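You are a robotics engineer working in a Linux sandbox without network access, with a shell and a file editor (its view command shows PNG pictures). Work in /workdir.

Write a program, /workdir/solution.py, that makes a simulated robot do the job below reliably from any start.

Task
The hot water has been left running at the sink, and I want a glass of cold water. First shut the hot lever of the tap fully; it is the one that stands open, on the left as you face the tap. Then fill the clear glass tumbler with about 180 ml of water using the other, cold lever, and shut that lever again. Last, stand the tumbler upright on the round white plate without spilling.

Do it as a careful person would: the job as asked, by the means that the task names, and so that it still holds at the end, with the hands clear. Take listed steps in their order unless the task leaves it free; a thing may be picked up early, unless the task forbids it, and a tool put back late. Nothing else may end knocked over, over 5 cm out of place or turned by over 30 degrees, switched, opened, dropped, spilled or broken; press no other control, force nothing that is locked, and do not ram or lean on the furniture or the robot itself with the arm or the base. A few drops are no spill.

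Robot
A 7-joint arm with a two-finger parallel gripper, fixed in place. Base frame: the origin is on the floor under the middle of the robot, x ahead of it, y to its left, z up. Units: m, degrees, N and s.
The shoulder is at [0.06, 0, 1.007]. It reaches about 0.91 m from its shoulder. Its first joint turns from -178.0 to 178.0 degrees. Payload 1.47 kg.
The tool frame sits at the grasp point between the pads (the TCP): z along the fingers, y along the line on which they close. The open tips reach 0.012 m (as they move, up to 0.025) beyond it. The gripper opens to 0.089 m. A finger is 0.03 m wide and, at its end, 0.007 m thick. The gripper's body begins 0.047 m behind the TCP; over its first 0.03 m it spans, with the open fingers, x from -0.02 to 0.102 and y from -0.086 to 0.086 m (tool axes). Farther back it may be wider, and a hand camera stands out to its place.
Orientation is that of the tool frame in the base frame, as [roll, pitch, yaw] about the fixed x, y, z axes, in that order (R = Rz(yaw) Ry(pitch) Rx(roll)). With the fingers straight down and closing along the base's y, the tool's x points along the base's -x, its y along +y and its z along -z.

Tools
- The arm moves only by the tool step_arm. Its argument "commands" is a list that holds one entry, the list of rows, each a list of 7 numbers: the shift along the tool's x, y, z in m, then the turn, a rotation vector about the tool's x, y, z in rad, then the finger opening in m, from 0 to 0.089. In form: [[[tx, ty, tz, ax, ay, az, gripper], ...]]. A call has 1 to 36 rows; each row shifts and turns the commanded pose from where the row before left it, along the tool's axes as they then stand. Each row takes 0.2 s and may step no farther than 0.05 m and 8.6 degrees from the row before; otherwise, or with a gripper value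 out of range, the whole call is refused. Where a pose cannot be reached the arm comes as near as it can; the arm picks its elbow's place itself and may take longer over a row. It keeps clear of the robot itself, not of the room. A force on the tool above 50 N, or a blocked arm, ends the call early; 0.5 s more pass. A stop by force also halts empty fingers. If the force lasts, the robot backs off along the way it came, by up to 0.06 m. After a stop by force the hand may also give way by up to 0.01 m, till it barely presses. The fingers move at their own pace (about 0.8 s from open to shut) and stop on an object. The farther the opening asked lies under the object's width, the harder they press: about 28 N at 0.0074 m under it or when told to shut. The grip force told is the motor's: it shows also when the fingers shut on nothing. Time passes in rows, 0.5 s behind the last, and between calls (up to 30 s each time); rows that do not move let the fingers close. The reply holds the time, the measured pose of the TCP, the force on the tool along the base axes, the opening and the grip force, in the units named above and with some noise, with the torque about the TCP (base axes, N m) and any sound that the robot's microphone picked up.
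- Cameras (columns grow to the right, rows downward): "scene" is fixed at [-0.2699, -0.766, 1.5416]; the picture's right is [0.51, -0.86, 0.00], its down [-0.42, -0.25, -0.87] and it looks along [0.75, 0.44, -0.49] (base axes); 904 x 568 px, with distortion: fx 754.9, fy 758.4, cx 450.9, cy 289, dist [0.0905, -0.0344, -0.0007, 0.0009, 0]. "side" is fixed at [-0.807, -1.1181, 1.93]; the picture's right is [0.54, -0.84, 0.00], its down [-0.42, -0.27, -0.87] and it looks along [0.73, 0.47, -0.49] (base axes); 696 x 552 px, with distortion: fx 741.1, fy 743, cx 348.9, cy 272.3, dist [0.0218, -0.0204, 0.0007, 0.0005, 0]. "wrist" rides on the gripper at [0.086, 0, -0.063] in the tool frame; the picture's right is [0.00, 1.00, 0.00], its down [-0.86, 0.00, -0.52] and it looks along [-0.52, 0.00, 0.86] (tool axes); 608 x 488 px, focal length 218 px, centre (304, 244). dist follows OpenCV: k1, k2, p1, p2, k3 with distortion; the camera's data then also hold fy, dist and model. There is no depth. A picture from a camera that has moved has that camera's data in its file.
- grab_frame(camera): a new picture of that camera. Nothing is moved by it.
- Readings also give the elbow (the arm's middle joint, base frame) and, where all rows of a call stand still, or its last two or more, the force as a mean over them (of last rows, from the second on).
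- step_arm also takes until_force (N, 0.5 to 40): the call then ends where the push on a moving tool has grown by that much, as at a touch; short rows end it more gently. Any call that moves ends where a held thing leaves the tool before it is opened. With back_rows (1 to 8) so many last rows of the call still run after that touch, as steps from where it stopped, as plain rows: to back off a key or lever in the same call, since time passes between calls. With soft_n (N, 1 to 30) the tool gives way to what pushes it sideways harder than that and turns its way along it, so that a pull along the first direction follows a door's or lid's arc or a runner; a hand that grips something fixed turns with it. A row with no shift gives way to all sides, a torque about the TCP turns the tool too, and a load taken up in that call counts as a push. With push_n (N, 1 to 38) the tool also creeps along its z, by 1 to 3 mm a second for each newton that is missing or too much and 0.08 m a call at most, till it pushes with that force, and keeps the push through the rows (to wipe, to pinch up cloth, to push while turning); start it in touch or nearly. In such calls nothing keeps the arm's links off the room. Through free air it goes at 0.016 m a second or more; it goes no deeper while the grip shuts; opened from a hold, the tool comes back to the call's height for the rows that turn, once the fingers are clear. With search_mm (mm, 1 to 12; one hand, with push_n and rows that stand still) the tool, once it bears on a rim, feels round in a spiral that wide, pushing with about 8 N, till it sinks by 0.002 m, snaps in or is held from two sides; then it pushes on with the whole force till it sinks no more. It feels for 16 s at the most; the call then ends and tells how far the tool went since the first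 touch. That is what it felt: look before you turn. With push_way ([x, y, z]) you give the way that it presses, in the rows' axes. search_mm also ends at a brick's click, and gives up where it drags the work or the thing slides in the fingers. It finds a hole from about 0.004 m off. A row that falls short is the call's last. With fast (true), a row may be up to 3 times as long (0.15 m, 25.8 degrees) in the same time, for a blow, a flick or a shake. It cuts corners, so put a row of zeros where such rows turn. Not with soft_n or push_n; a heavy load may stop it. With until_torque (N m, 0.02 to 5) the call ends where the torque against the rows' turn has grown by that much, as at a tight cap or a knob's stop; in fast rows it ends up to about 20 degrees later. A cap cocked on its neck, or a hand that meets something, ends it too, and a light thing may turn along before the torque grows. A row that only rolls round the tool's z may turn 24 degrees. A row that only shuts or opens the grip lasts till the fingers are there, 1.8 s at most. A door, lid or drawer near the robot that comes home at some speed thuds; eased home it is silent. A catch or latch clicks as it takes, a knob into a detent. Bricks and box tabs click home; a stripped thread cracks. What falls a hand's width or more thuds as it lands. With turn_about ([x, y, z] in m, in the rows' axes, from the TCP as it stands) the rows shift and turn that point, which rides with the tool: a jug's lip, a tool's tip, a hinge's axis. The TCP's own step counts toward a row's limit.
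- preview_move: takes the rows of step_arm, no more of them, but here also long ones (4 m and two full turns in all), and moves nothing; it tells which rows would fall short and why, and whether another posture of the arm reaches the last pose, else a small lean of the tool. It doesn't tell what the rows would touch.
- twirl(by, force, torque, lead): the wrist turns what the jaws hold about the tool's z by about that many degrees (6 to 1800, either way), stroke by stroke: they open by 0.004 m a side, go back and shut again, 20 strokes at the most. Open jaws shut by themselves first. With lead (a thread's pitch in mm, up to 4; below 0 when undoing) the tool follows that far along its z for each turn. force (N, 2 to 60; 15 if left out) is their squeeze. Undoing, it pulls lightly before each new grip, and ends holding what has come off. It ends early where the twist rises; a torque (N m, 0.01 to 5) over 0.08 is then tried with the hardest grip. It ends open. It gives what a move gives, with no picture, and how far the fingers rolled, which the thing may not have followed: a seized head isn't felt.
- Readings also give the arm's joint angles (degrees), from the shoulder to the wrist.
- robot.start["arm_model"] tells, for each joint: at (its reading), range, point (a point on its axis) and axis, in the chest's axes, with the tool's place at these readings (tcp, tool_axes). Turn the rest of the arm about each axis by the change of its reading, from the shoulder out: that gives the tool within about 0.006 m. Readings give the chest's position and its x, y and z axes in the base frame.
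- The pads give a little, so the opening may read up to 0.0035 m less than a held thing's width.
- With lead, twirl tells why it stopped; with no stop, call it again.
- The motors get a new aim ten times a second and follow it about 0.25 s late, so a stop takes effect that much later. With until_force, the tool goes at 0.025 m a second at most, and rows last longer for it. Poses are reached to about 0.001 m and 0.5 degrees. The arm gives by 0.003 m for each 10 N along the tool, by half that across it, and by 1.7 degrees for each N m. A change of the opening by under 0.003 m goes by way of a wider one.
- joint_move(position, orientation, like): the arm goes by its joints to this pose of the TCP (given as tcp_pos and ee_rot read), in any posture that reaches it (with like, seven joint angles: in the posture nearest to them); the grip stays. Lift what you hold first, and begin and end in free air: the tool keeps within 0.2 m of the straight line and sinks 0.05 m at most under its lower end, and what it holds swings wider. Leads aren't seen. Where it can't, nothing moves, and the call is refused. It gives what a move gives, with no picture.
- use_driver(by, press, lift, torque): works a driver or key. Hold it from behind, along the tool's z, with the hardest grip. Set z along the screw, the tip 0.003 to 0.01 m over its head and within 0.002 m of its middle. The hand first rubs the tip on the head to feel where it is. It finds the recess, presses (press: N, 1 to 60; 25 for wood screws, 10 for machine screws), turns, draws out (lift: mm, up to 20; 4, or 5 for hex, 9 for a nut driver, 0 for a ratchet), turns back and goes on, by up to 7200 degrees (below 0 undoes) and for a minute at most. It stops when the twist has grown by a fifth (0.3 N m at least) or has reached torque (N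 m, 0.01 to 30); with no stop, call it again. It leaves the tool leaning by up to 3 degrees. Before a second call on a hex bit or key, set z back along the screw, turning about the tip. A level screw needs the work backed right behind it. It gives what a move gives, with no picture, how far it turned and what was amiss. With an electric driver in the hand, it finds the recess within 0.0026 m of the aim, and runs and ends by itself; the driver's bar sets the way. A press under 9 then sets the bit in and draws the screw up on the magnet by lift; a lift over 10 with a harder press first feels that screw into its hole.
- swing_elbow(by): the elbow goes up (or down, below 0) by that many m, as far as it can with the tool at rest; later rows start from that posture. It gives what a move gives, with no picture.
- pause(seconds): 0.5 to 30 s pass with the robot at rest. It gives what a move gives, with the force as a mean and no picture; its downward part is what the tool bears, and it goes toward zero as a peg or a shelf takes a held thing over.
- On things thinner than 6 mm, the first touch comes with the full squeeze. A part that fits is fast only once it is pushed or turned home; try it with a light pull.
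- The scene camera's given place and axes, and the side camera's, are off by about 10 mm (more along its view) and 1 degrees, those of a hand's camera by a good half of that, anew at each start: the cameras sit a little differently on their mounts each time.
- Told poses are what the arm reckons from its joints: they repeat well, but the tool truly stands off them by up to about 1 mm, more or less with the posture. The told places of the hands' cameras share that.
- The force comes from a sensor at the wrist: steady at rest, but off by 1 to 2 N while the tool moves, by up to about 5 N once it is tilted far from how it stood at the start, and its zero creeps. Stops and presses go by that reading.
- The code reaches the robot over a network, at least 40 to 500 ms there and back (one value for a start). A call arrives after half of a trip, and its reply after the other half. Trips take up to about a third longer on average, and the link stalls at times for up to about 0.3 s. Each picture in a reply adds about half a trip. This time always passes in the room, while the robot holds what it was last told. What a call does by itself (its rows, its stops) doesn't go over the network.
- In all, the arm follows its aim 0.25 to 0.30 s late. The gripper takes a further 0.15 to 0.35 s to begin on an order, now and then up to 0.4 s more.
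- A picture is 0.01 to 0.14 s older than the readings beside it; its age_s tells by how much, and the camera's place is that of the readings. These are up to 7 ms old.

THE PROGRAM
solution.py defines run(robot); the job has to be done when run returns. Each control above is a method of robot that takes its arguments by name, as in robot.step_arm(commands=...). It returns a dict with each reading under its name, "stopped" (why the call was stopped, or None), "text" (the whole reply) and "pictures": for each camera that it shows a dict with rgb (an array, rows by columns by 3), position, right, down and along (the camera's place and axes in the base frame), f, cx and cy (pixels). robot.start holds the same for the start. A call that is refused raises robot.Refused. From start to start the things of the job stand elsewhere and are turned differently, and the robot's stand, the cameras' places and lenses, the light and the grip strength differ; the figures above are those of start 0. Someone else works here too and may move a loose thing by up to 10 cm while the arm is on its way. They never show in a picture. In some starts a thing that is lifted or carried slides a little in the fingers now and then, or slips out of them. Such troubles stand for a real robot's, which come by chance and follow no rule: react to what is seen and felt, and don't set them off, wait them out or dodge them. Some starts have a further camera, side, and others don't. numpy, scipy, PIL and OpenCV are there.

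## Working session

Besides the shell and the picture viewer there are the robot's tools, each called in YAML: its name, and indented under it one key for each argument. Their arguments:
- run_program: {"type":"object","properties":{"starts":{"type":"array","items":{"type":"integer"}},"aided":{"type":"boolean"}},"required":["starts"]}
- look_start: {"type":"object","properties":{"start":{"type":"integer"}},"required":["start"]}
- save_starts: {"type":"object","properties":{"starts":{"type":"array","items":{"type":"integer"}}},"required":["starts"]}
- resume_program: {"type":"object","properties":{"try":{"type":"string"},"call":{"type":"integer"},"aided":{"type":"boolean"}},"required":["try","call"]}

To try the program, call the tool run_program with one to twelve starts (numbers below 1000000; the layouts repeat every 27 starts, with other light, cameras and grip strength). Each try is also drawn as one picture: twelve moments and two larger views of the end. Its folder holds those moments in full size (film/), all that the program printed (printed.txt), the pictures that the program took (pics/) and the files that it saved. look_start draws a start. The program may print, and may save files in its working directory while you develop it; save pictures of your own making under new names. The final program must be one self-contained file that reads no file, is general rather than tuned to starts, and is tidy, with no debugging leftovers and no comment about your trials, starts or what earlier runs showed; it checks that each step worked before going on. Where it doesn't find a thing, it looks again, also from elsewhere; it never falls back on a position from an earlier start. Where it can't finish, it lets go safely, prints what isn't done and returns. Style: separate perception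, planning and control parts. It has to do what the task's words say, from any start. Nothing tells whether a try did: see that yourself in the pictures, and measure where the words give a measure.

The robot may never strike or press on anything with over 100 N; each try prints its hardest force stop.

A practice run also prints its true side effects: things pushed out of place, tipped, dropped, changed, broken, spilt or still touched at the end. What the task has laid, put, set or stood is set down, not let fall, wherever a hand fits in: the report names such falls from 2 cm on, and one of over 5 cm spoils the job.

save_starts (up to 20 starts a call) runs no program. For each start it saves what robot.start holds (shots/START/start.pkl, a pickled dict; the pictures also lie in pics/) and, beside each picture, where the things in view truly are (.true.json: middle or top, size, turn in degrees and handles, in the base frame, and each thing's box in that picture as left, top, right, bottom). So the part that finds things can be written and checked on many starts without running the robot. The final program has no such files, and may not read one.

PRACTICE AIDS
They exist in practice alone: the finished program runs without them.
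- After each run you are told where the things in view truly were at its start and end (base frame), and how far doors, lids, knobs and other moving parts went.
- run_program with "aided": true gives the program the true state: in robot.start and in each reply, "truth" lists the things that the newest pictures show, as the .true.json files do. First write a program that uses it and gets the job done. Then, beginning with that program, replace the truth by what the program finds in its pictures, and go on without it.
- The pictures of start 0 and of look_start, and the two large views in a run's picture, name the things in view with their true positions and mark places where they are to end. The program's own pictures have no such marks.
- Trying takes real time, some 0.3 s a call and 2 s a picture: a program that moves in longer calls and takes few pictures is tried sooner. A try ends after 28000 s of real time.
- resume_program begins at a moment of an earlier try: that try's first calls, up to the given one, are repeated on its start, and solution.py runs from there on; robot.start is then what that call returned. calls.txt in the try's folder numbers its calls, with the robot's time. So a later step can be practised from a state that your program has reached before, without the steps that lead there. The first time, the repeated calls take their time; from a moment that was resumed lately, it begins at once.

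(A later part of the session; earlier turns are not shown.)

View /workdir/v/m_scene0.png

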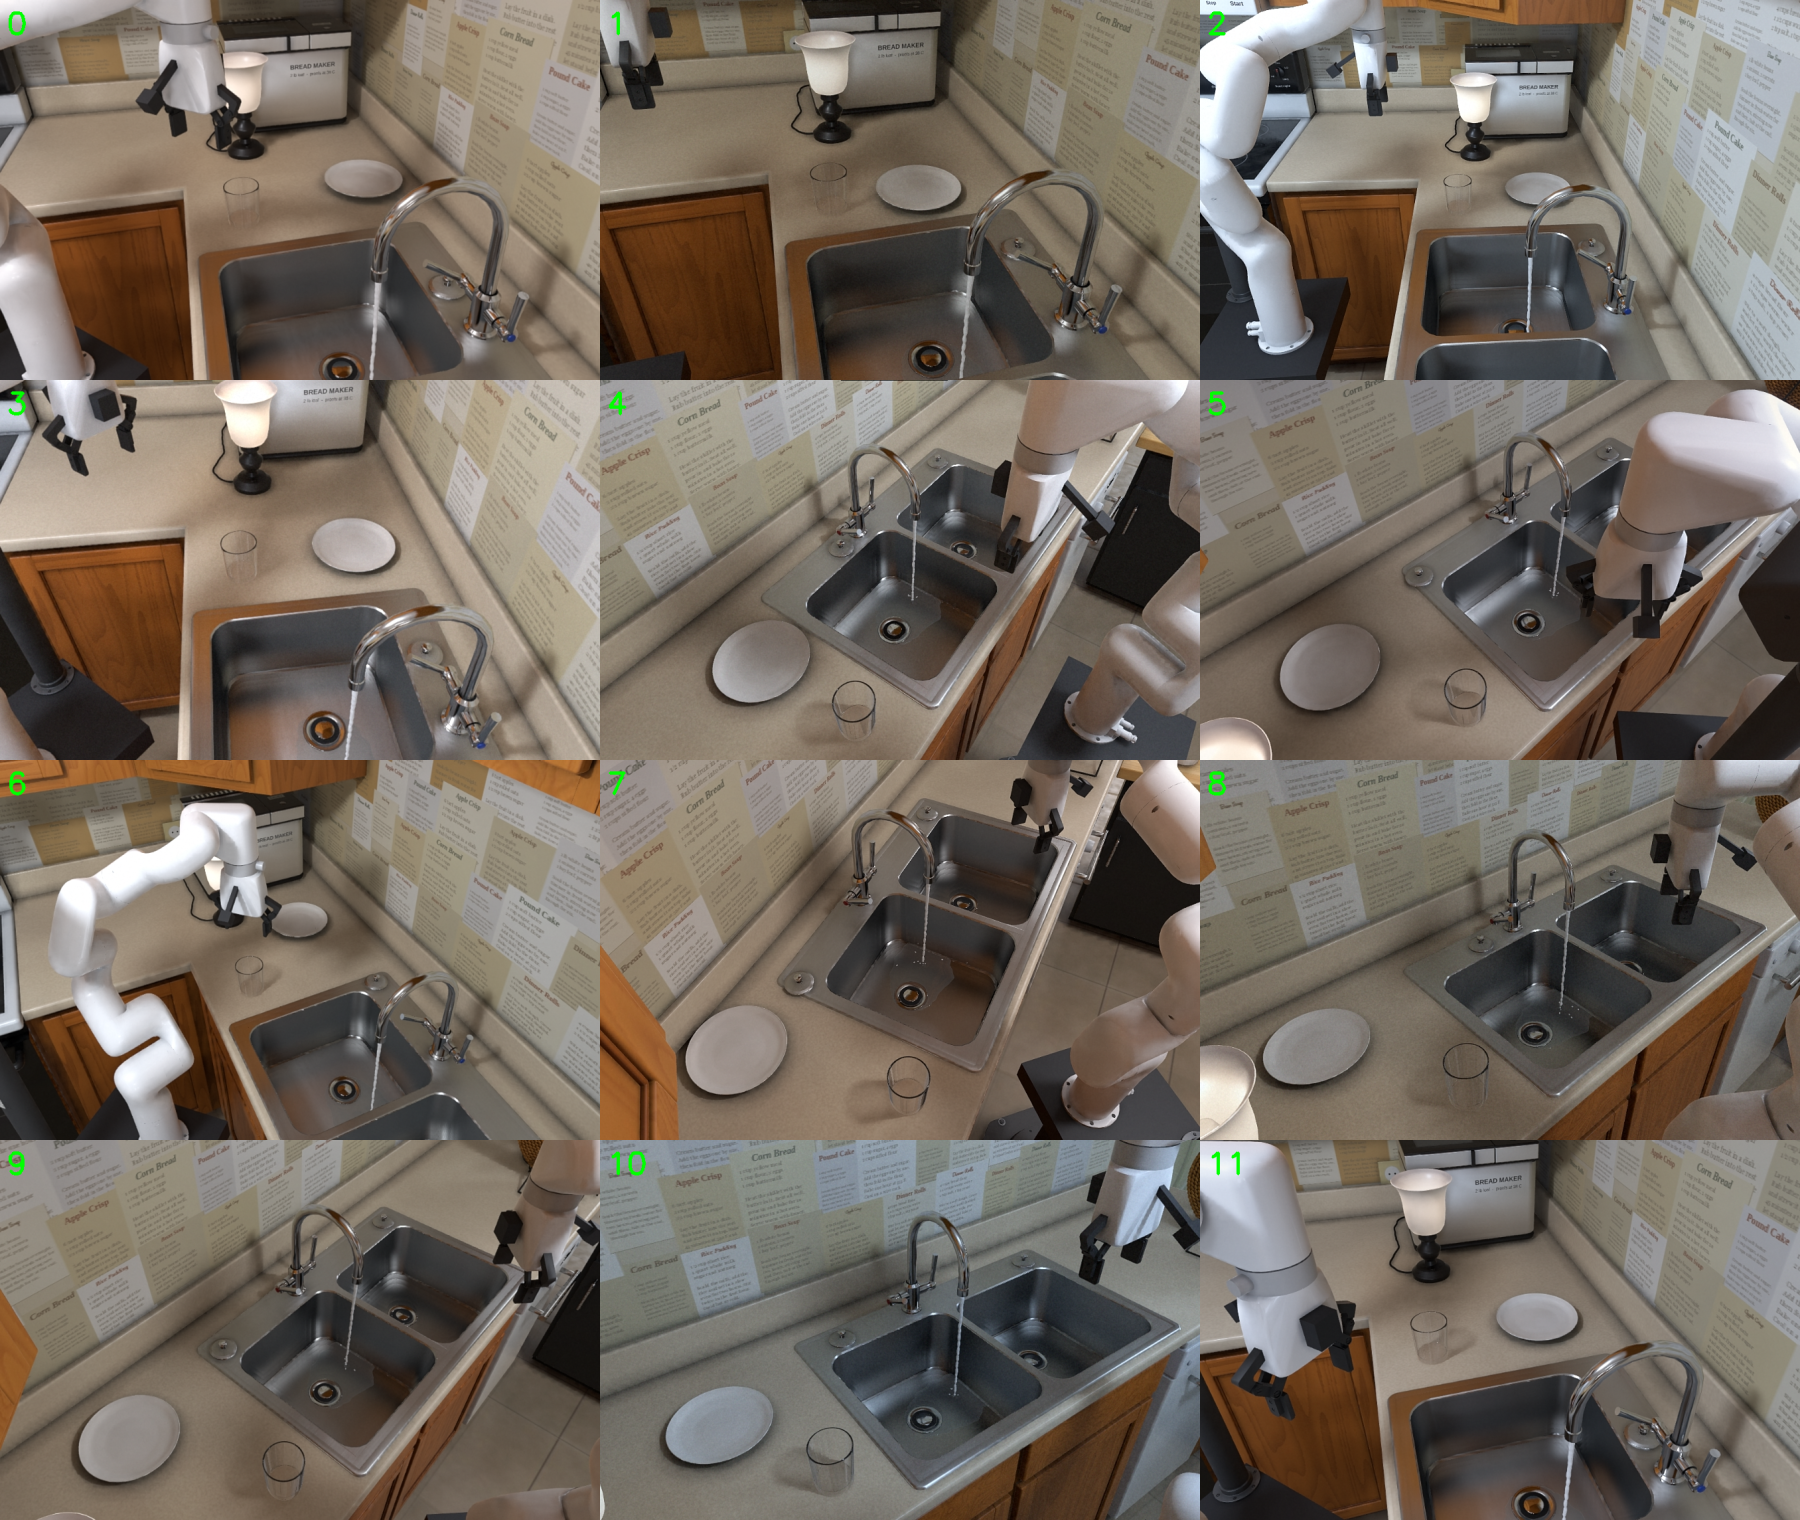

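View /workdir/v/m_scene1.png

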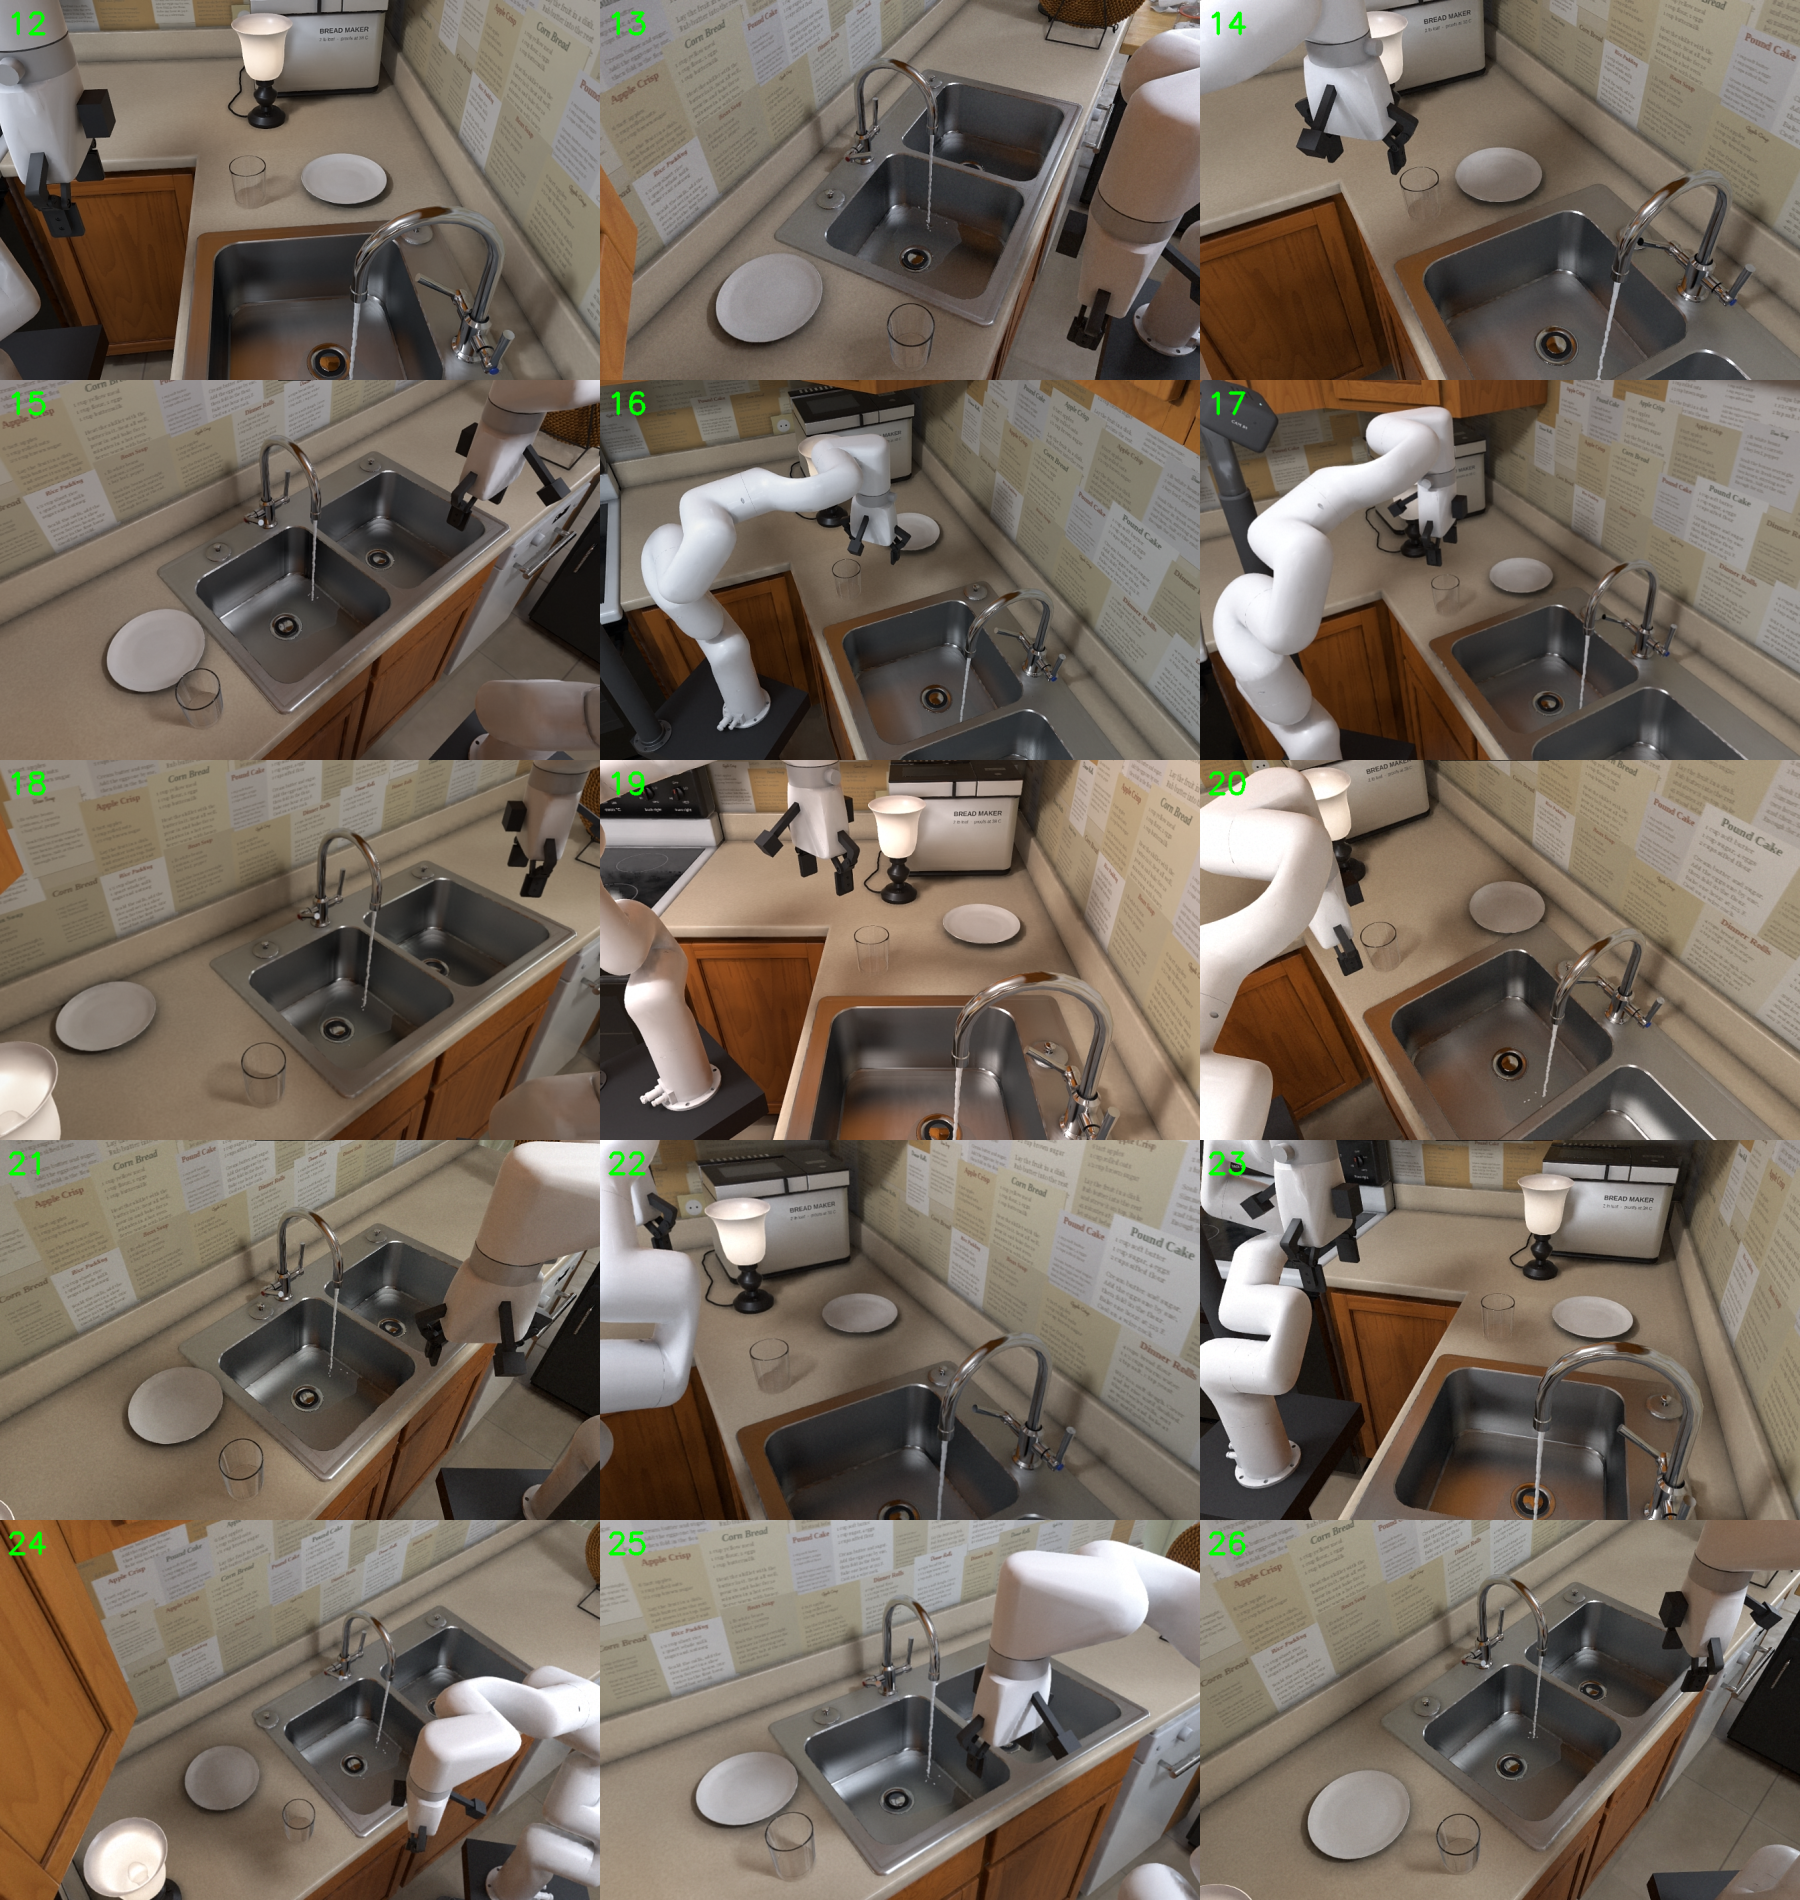

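View /workdir/v/m_wrist0.png

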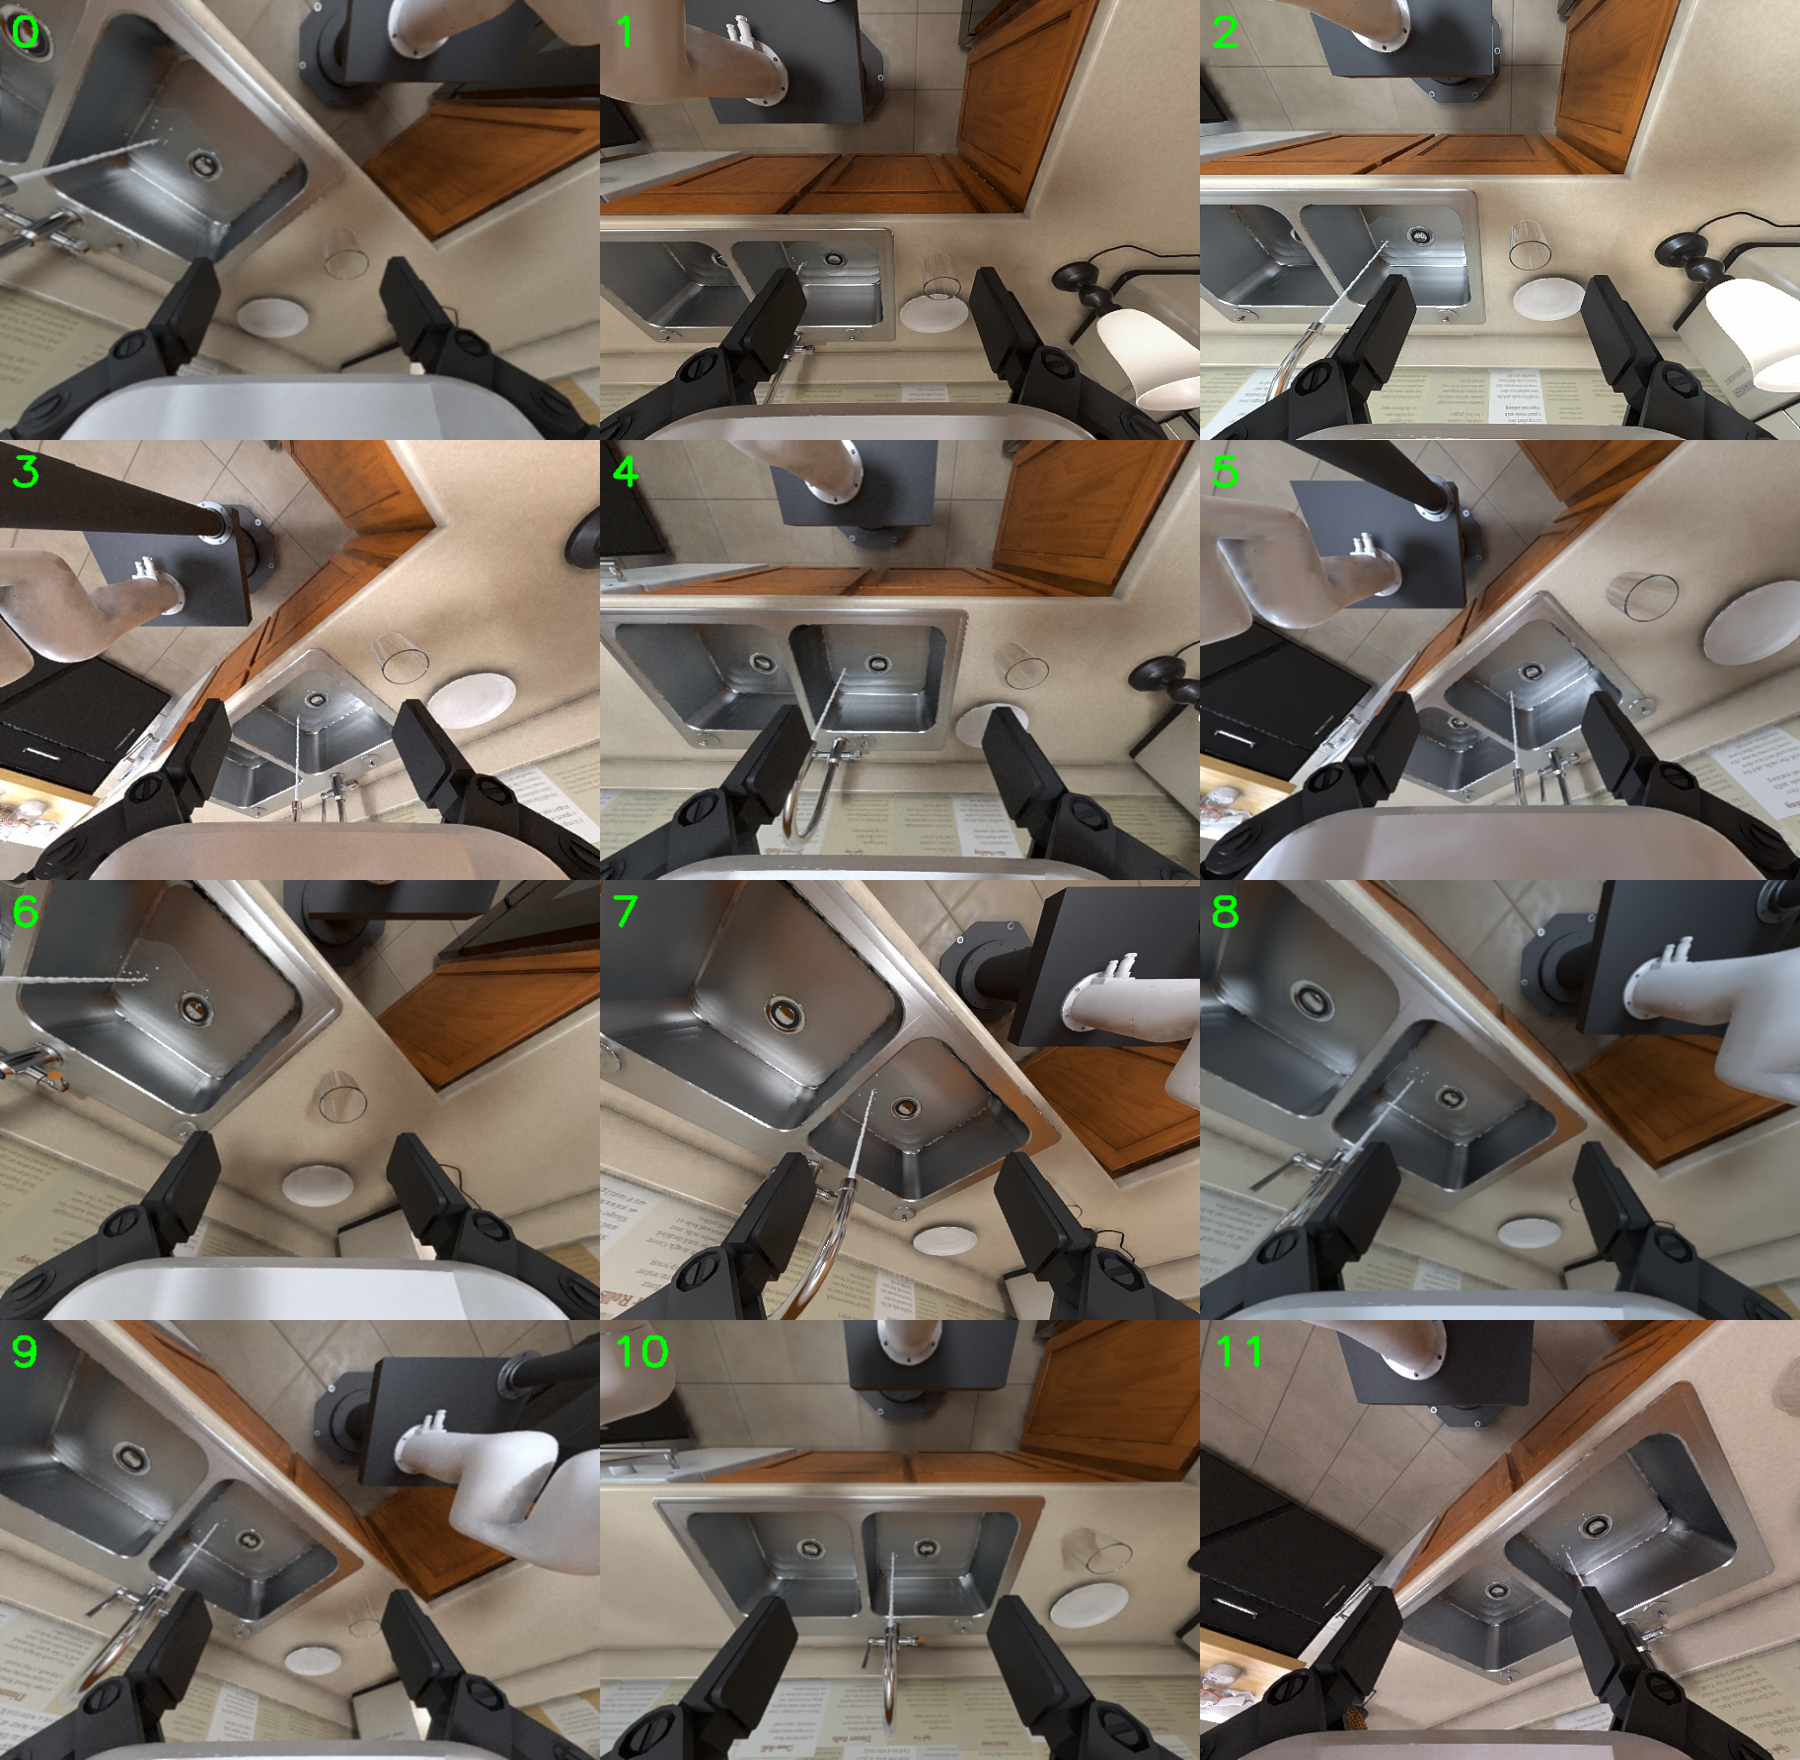

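```bash
cd /workdir; cat > /tmp/crop.py <<'E'
import pickle,cv2,numpy as np,json
def L(i,c): return pickle.load(open(f'shots/{i}/start.pkl','rb'))['pictures'][c]['rgb'][:,:,::-1]
a=cv2.resize(L(23,'scene')[280:568,480:830],None,fx=2.5,fy=2.5,interpolation=cv2.INTER_CUBIC)
b=cv2.resize(L(0,'scene')[245:533,520:870],None,fx=2.5,fy=2.5,interpolation=cv2.INTER_CUBIC)
c=cv2.resize(L(0,'scene')[250:360,300:475],None,fx=5,fy=5,interpolation=cv2.INTER_CUBIC)
d=cv2.resize(L(10,'scene')[420:530,260:435],None,fx=5,fy=5,interpolation=cv2.INTER_CUBIC)
cv2.imwrite('v/c.png',np.vstack([np.hstack([a,b]),np.hstack([c,d])]))
from scipy.spatial.transform import Rotation as R
for i in range(40):
    s=pickle.load(open(f'shots/{i}/start.pkl','rb'))
    w=s['pictures']['wrist']; Rt=R.from_euler('xyz',s['ee_rot'],degrees=True).as_matrix()
    T={}
    import glob
    for f in glob.glob(f'shots/{i}/pics/*.true.json'):
        for t in json.load(open(f))['things']: T[t['name']]=t
    h=T['hot tap']; ax=-np.array(h['axis']); ax/=np.linalg.norm(ax); Y=ax; X=np.cross(Y,[0,0,1]); o=np.array(h['pivot'])-0.041*Y
    K=lambda p: np.round([(np.array(p)-o)@X,(np.array(p)-o)@Y],3)
    print(i,np.round(Rt.T@(w['position']-s['tcp_pos']),3),np.round(Rt.T@w['along'],2),w['f'],'| sh',K([0.06,0,0]),round(np.degrees(np.arctan2(X[1],X[0]))),'tum',K(T['tumbler']['centre']),'pl',K(T['plate']['top']),h['now'],'cam',K(s['pictures']['scene']['position']), 'side' in s['pictures'])
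E
python3 /tmp/crop.py
```

```text
0 [ 0.086 -0.001 -0.064] [-0.52 -0.    0.86] 218.1 | sh [-0.745  0.234] -45 tum [-0.347  0.432] pl [-0.024  0.526] 60.0 cam [-0.436 -0.541] True
1 [ 0.087  0.    -0.064] [-0.52  0.    0.86] 218.1 | sh [-0.777  0.041] 0 tum [-0.347  0.431] pl [-0.139  0.44 ] 60.0 cam [-0.437 -0.508] True
2 [ 0.085 -0.    -0.064] [-0.52  0.    0.86] 218.1 | sh [-0.777  0.141] 0 tum [-0.347  0.431] pl [-0.106  0.508] 60.0 cam [-0.317 -0.831] True
3 [ 0.086  0.001 -0.063] [-0.52 -0.    0.86] 218.1 | sh [-0.795  0.099] 45 tum [-0.346  0.431] pl [-0.073  0.476] 60.0 cam [-0.349 -0.427] True
4 [ 0.086 -0.001 -0.063] [-0.52  0.    0.86] 218.1 | sh [-0.727  0.041] 0 tum [-0.347  0.431] pl [-0.098  0.442] 60.0 cam [-0.629  0.698] True
5 [ 0.088  0.001 -0.063] [-0.52 -0.    0.86] 218.1 | sh [-0.745  0.049] 45 tum [-0.346  0.431] pl [-0.085  0.583] 60.0 cam [-0.711  0.665] True
6 [ 0.087  0.001 -0.064] [-0.52  0.    0.86] 218.1 | sh [-0.695  0.183] -45 tum [-0.347  0.431] pl [-0.086  0.662] 60.0 cam [-0.649 -0.613] True
7 [ 0.087 -0.    -0.063] [-0.52  0.    0.86] 218.1 | sh [-0.695  0.183] -45 tum [-0.347  0.431] pl [0.008 0.499] 60.0 cam [-0.494  0.77 ] True
8 [ 0.086 -0.001 -0.064] [-0.52 -0.    0.85] 218.1 | sh [-0.745  0.233] -45 tum [-0.347  0.431] pl [-0.061  0.581] 60.0 cam [-0.843  0.783] True
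9 [ 0.087  0.    -0.063] [-0.52  0.    0.86] 218.1 | sh [-0.745  0.233] -45 tum [-0.347  0.431] pl [-0.043  0.569] 60.0 cam [-0.658  0.754] True
10 [ 0.086  0.001 -0.064] [-0.52  0.    0.86] 218.1 | sh [-0.777  0.041] 0 tum [-0.347  0.431] pl [-0.111  0.551] 60.0 cam [-0.879  0.655] True
11 [ 0.085 -0.    -0.063] [-0.52 -0.    0.86] 218.1 | sh [-0.795  0.099] 45 tum [-0.346  0.431] pl [-0.078  0.487] 60.0 cam [-0.419 -0.471] True
12 [ 0.086 -0.001 -0.064] [-0.52 -0.    0.86] 218.1 | sh [-0.777  0.041] 0 tum [-0.347  0.431] pl [-0.125  0.468] 60.0 cam [-0.321 -0.465] True
13 [ 0.087  0.    -0.063] [-0.52  0.    0.86] 218.1 | sh [-0.777  0.041] 0 tum [-0.347  0.431] pl [-0.056  0.454] 60.0 cam [-0.55  0.82] True
14 [ 0.086 -0.001 -0.064] [-0.52  0.    0.86] 218.1 | sh [-0.795  0.133] -45 tum [-0.347  0.431] pl [-0.153  0.45 ] 60.0 cam [-0.579 -0.363] True
15 [ 0.086  0.001 -0.064] [-0.52 -0.    0.86] 218.1 | sh [-0.777 -0.009] 0 tum [-0.347  0.431] pl [-0.17   0.434] 60.0 cam [-0.749  0.537] True
16 [ 0.085 -0.    -0.063] [-0.52  0.    0.86] 218.1 | sh [-0.694  0.283] -45 tum [-0.347  0.431] pl [-0.082  0.608] 60.0 cam [-0.595 -0.617] True
17 [ 0.086  0.    -0.063] [-0.52 -0.    0.86] 218.1 | sh [-0.795  0.099] 45 tum [-0.346  0.431] pl [-0.081  0.448] 60.0 cam [-0.807 -0.666] True
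18 [ 0.087  0.    -0.063] [-0.52 -0.    0.86] 218.1 | sh [-0.745  0.134] -45 tum [-0.347  0.432] pl [0.013 0.586] 60.0 cam [-0.833  0.738] True
19 [ 0.087 -0.001 -0.064] [-0.52 -0.    0.86] 218.1 | sh [-0.745  0.233] -45 tum [-0.347  0.431] pl [-0.074  0.602] 60.0 cam [-0.266 -0.501] True
20 [ 0.085 -0.    -0.063] [-0.52 -0.    0.86] 218.1 | sh [-0.777  0.141] 0 tum [-0.347  0.431] pl [-0.005  0.404] 60.0 cam [-0.542 -0.323] True
21 [ 0.086 -0.    -0.063] [-0.52 -0.    0.86] 218.1 | sh [-0.795 -0.051] 45 tum [-0.347  0.432] pl [-0.11   0.424] 60.0 cam [-0.7    0.638] True
22 [ 0.085  0.    -0.063] [-0.52 -0.    0.86] 218.1 | sh [-0.745  0.233] -45 tum [-0.347  0.431] pl [-0.062  0.594] 60.0 cam [-0.541 -0.46 ] True
23 [ 0.087 -0.    -0.063] [-0.52  0.    0.86] 218.1 | sh [-0.777  0.091] 0 tum [-0.347  0.431] pl [-0.126  0.539] 60.0 cam [-0.148 -0.496] True
24 [ 0.086  0.    -0.063] [-0.52  0.    0.86] 218.1 | sh [-0.745  0.033] -45 tum [-0.347  0.431] pl [-0.103  0.51 ] 60.0 cam [-0.809  0.756] True
25 [ 0.087  0.001 -0.064] [-0.52  0.    0.86] 218.1 | sh [-0.777  0.041] 0 tum [-0.347  0.431] pl [-0.135  0.436] 60.0 cam [-0.858  0.565] True
26 [ 0.086  0.001 -0.063] [-0.52  0.    0.86] 218.1 | sh [-0.795  0.133] -45 tum [-0.347  0.431] pl [-0.134  0.506] 60.0 cam [-0.669  0.693] True
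27 [ 0.086  0.001 -0.064] [-0.52  0.    0.86] 218.1 | sh [-0.745  0.233] -45 tum [-0.347  0.431] pl [-0.024  0.526] 60.0 cam [-0.551  0.771] True
28 [ 0.087 -0.001 -0.064] [-0.52  0.    0.86] 218.1 | sh [-0.777  0.041] 0 tum [-0.347  0.431] pl [-0.139  0.44 ] 60.0 cam [-0.366 -0.488] True
29 [ 0.086 -0.001 -0.063] [-0.52 -0.    0.86] 218.1 | sh [-0.777  0.141] 0 tum [-0.347  0.431] pl [-0.106  0.508] 60.0 cam [-0.554  0.702] True
30 [ 0.087 -0.001 -0.063] [-0.52  0.    0.86] 218.1 | sh [-0.795  0.099] 45 tum [-0.346  0.431] pl [-0.073  0.476] 60.0 cam [-0.425 -0.545] True
31 [ 0.087  0.    -0.063] [-0.52 -0.    0.86] 218.1 | sh [-0.727  0.041] 0 tum [-0.347  0.431] pl [-0.098  0.442] 60.0 cam [-0.895  0.755] True
32 [ 0.086  0.001 -0.064] [-0.52 -0.    0.86] 218.1 | sh [-0.745  0.049] 45 tum [-0.346  0.431] pl [-0.085  0.583] 60.0 cam [-0.194 -0.506] True
33 [ 0.086 -0.001 -0.063] [-0.52 -0.    0.86] 218.1 | sh [-0.695  0.183] -45 tum [-0.347  0.431] pl [-0.086  0.662] 60.0 cam [-0.698  0.757] True
34 [ 0.087  0.    -0.063] [-0.52  0.    0.86] 218.1 | sh [-0.694  0.184] -45 tum [-0.346  0.431] pl [0.009 0.5  ] 60.0 cam [-0.277 -0.518] True
35 [ 0.086  0.001 -0.063] [-0.52  0.    0.86] 218.1 | sh [-0.745  0.233] -45 tum [-0.347  0.431] pl [-0.061  0.581] 60.0 cam [-0.626 -0.389] True
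36 [ 0.087  0.    -0.063] [-0.52  0.    0.86] 218.1 | sh [-0.745  0.233] -45 tum [-0.347  0.431] pl [-0.043  0.569] 60.0 cam [-0.428 -0.533] True
37 [ 0.086  0.001 -0.063] [-0.52 -0.    0.86] 218.1 | sh [-0.777  0.041] 0 tum [-0.347  0.431] pl [-0.111  0.551] 60.0 cam [-0.182 -0.558] True
38 [ 0.086 -0.001 -0.064] [-0.52 -0.    0.86] 218.1 | sh [-0.795  0.099] 45 tum [-0.346  0.431] pl [-0.078  0.487] 60.0 cam [-0.423 -0.368] True
39 [ 0.086 -0.    -0.064] [-0.52  0.    0.86] 218.1 | sh [-0.777  0.041] 0 tum [-0.347  0.431] pl [-0.125  0.468] 60.0 cam [-0.216 -0.52 ] True
```

View /workdir/v/c.png

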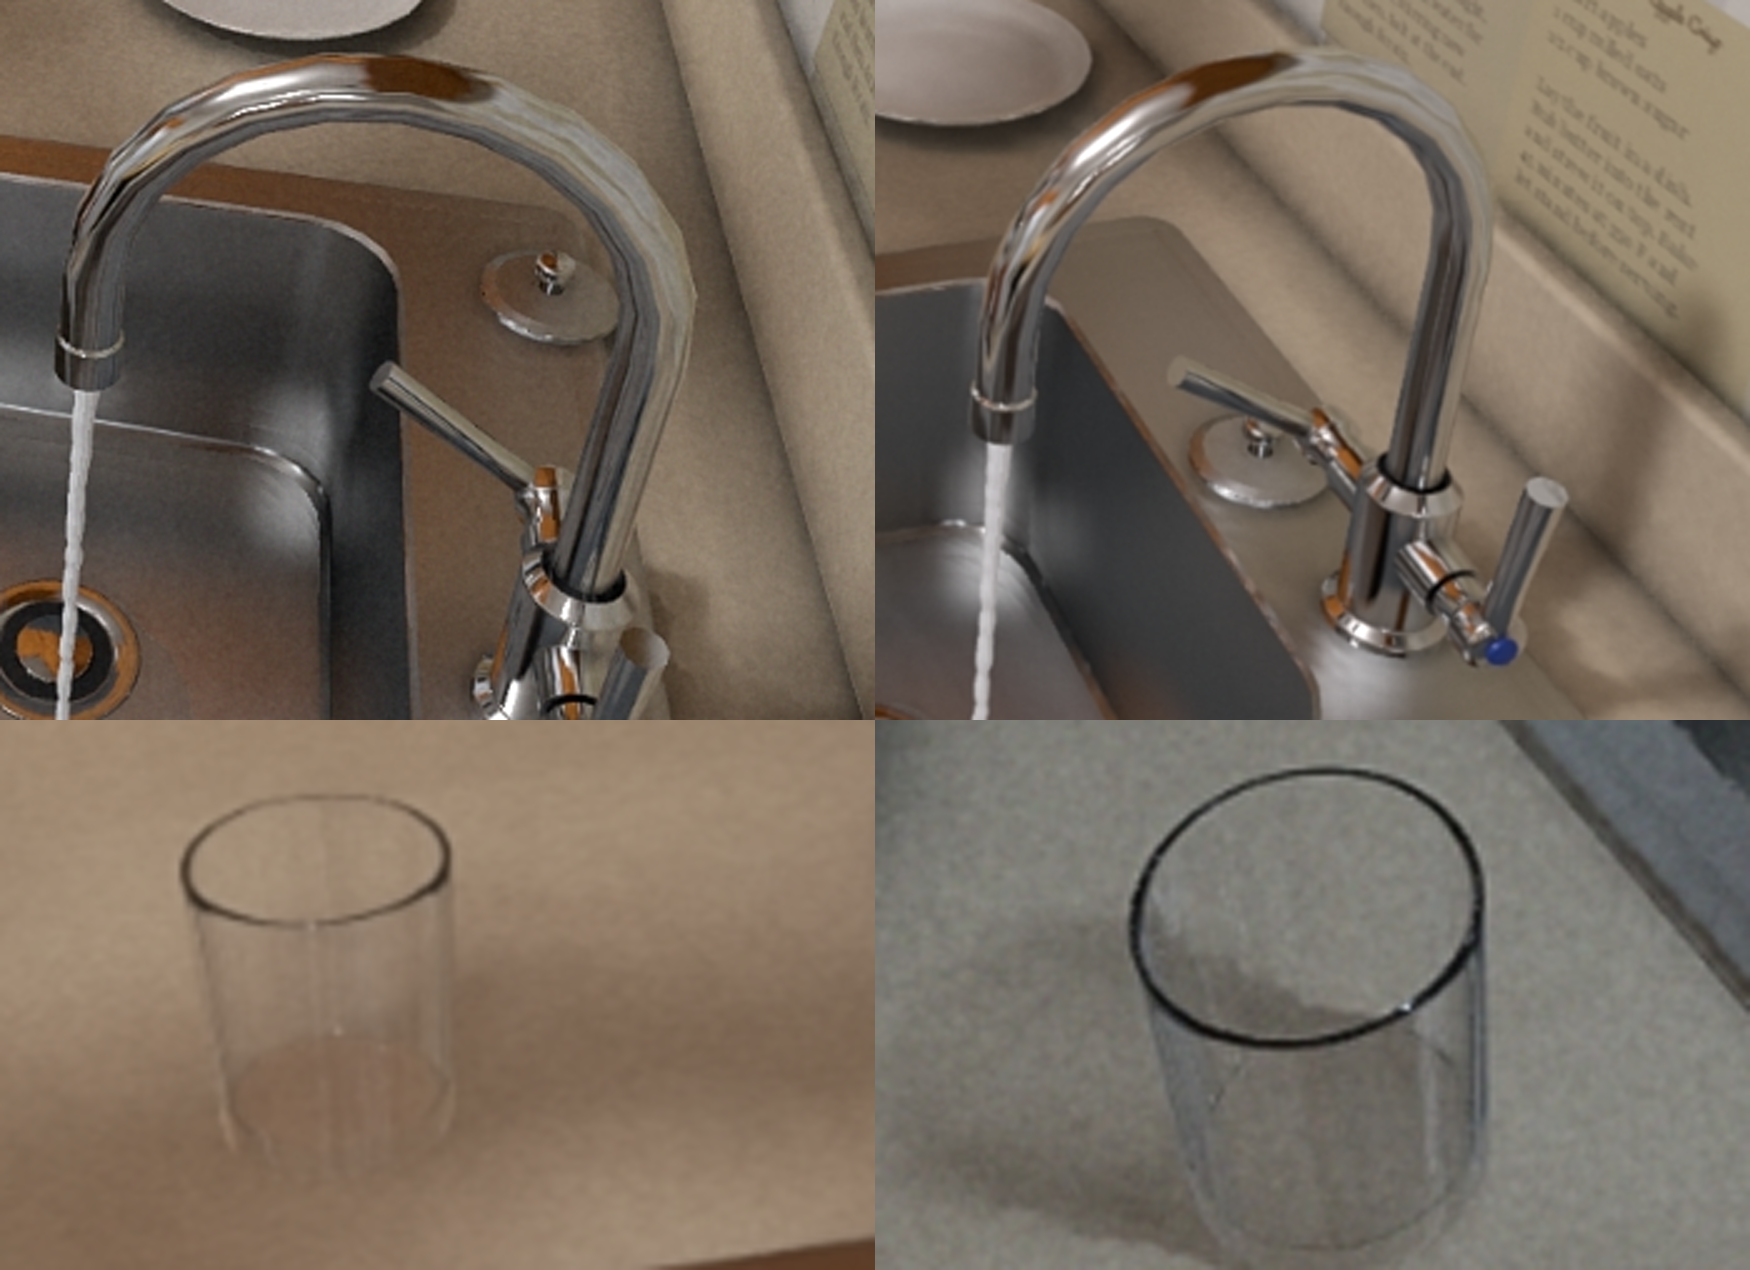

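```bash
mkdir -p /workdir/dev; cd /workdir; cat > dev/util.py <<'E'
import pickle,cv2,numpy as np,json,glob
from scipy.spatial.transform import Rotation as Rot
def load(i): return pickle.load(open(f'/workdir/shots/{i}/start.pkl','rb'))
def truth(i):
    T={}
    for f in glob.glob(f'/workdir/shots/{i}/pics/*.true.json'):
        for t in json.load(open(f))['things']: T[t['name']]=t
    return T
def frame_from(T):
    h=T['hot tap']; Y=-np.array(h['axis']); Y/=np.linalg.norm(Y); X=np.cross(Y,[0,0,1]); o=np.array(h['pivot'])-0.041*Y; o[2]=0
    M=np.eye(4); M[:3,0]=X; M[:3,1]=Y; M[:3,3]=o
    return M
def tf(M,P): return np.asarray(P)@M[:3,:3].T+M[:3,3]
def project(c,P):
    d=np.asarray(P)-c['position']; z=d@np.asarray(c['along']); z=np.where(z>1e-3,z,np.nan)
    x=d@np.asarray(c['right'])/z; y=d@np.asarray(c['down'])/z
    if 'dist' in c:
        k1,k2,p1,p2,k3=c['dist']; r2=np.minimum(x*x+y*y,1.0); g=1+k1*r2+k2*r2**2+k3*r2**3
        x,y=x*g+2*p1*x*y+p2*(r2+2*x*x), y*g+p1*(r2+2*y*y)+2*p2*x*y
    return np.stack([c['f']*x+c['cx'],c.get('fy',c['f'])*y+c['cy']],-1)
def mont(ims,cols,w=None,h=None):
    if w: ims=[cv2.resize(i,(w,h),interpolation=cv2.INTER_AREA if w<i.shape[1] else cv2.INTER_CUBIC) for i in ims]
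    ims=list(ims)
    while len(ims)%cols: ims.append(np.zeros_like(ims[0]))
    return np.vstack([np.hstack(ims[i:i+cols]) for i in range(0,len(ims),cols)])
E
cat > /tmp/top.py <<'E'
import sys; sys.path.insert(0,'/workdir/dev')
from util import *
xs=np.arange(0.25,-0.65,-0.001); ys=np.arange(1.0,-0.55,-0.001)
G=np.stack([*np.meshgrid(xs,ys,indexing='ij'),np.full((len(xs),len(ys)),0.915)],-1)
acc=np.zeros(G.shape); n=np.zeros(G.shape[:2])
for i in range(40):
    s=load(i); M=frame_from(truth(i))
    for cam in ['scene']:
        c=s['pictures'][cam]; uv=project(c,tf(M,G)).astype(np.float32)
        im=cv2.remap(c['rgb'],uv[...,0],uv[...,1],cv2.INTER_LINEAR); ok=im.sum(-1)>0
        acc+=im; n+=ok
im=(acc/np.maximum(n,1)[...,None]*1.4).clip(0,255).astype(np.uint8)[:,:,::-1].copy()
for x in np.arange(-0.6,0.25,0.1): r=int((0.25-x)*1000); cv2.line(im,(0,r),(1550,r),(0,255,0),1); cv2.putText(im,f'{x:.1f}',(0,r),0,.6,(0,255,0))
for y in np.arange(-0.5,1,0.1): r=int((1-y)*1000); cv2.line(im,(r,0),(r,900),(0,255,0),1); cv2.putText(im,f'{y:.1f}',(r,15),0,.6,(0,255,0))
cv2.imwrite('v/top.png',im)
E
python3 /tmp/top.py
```

```text
(no output)
```

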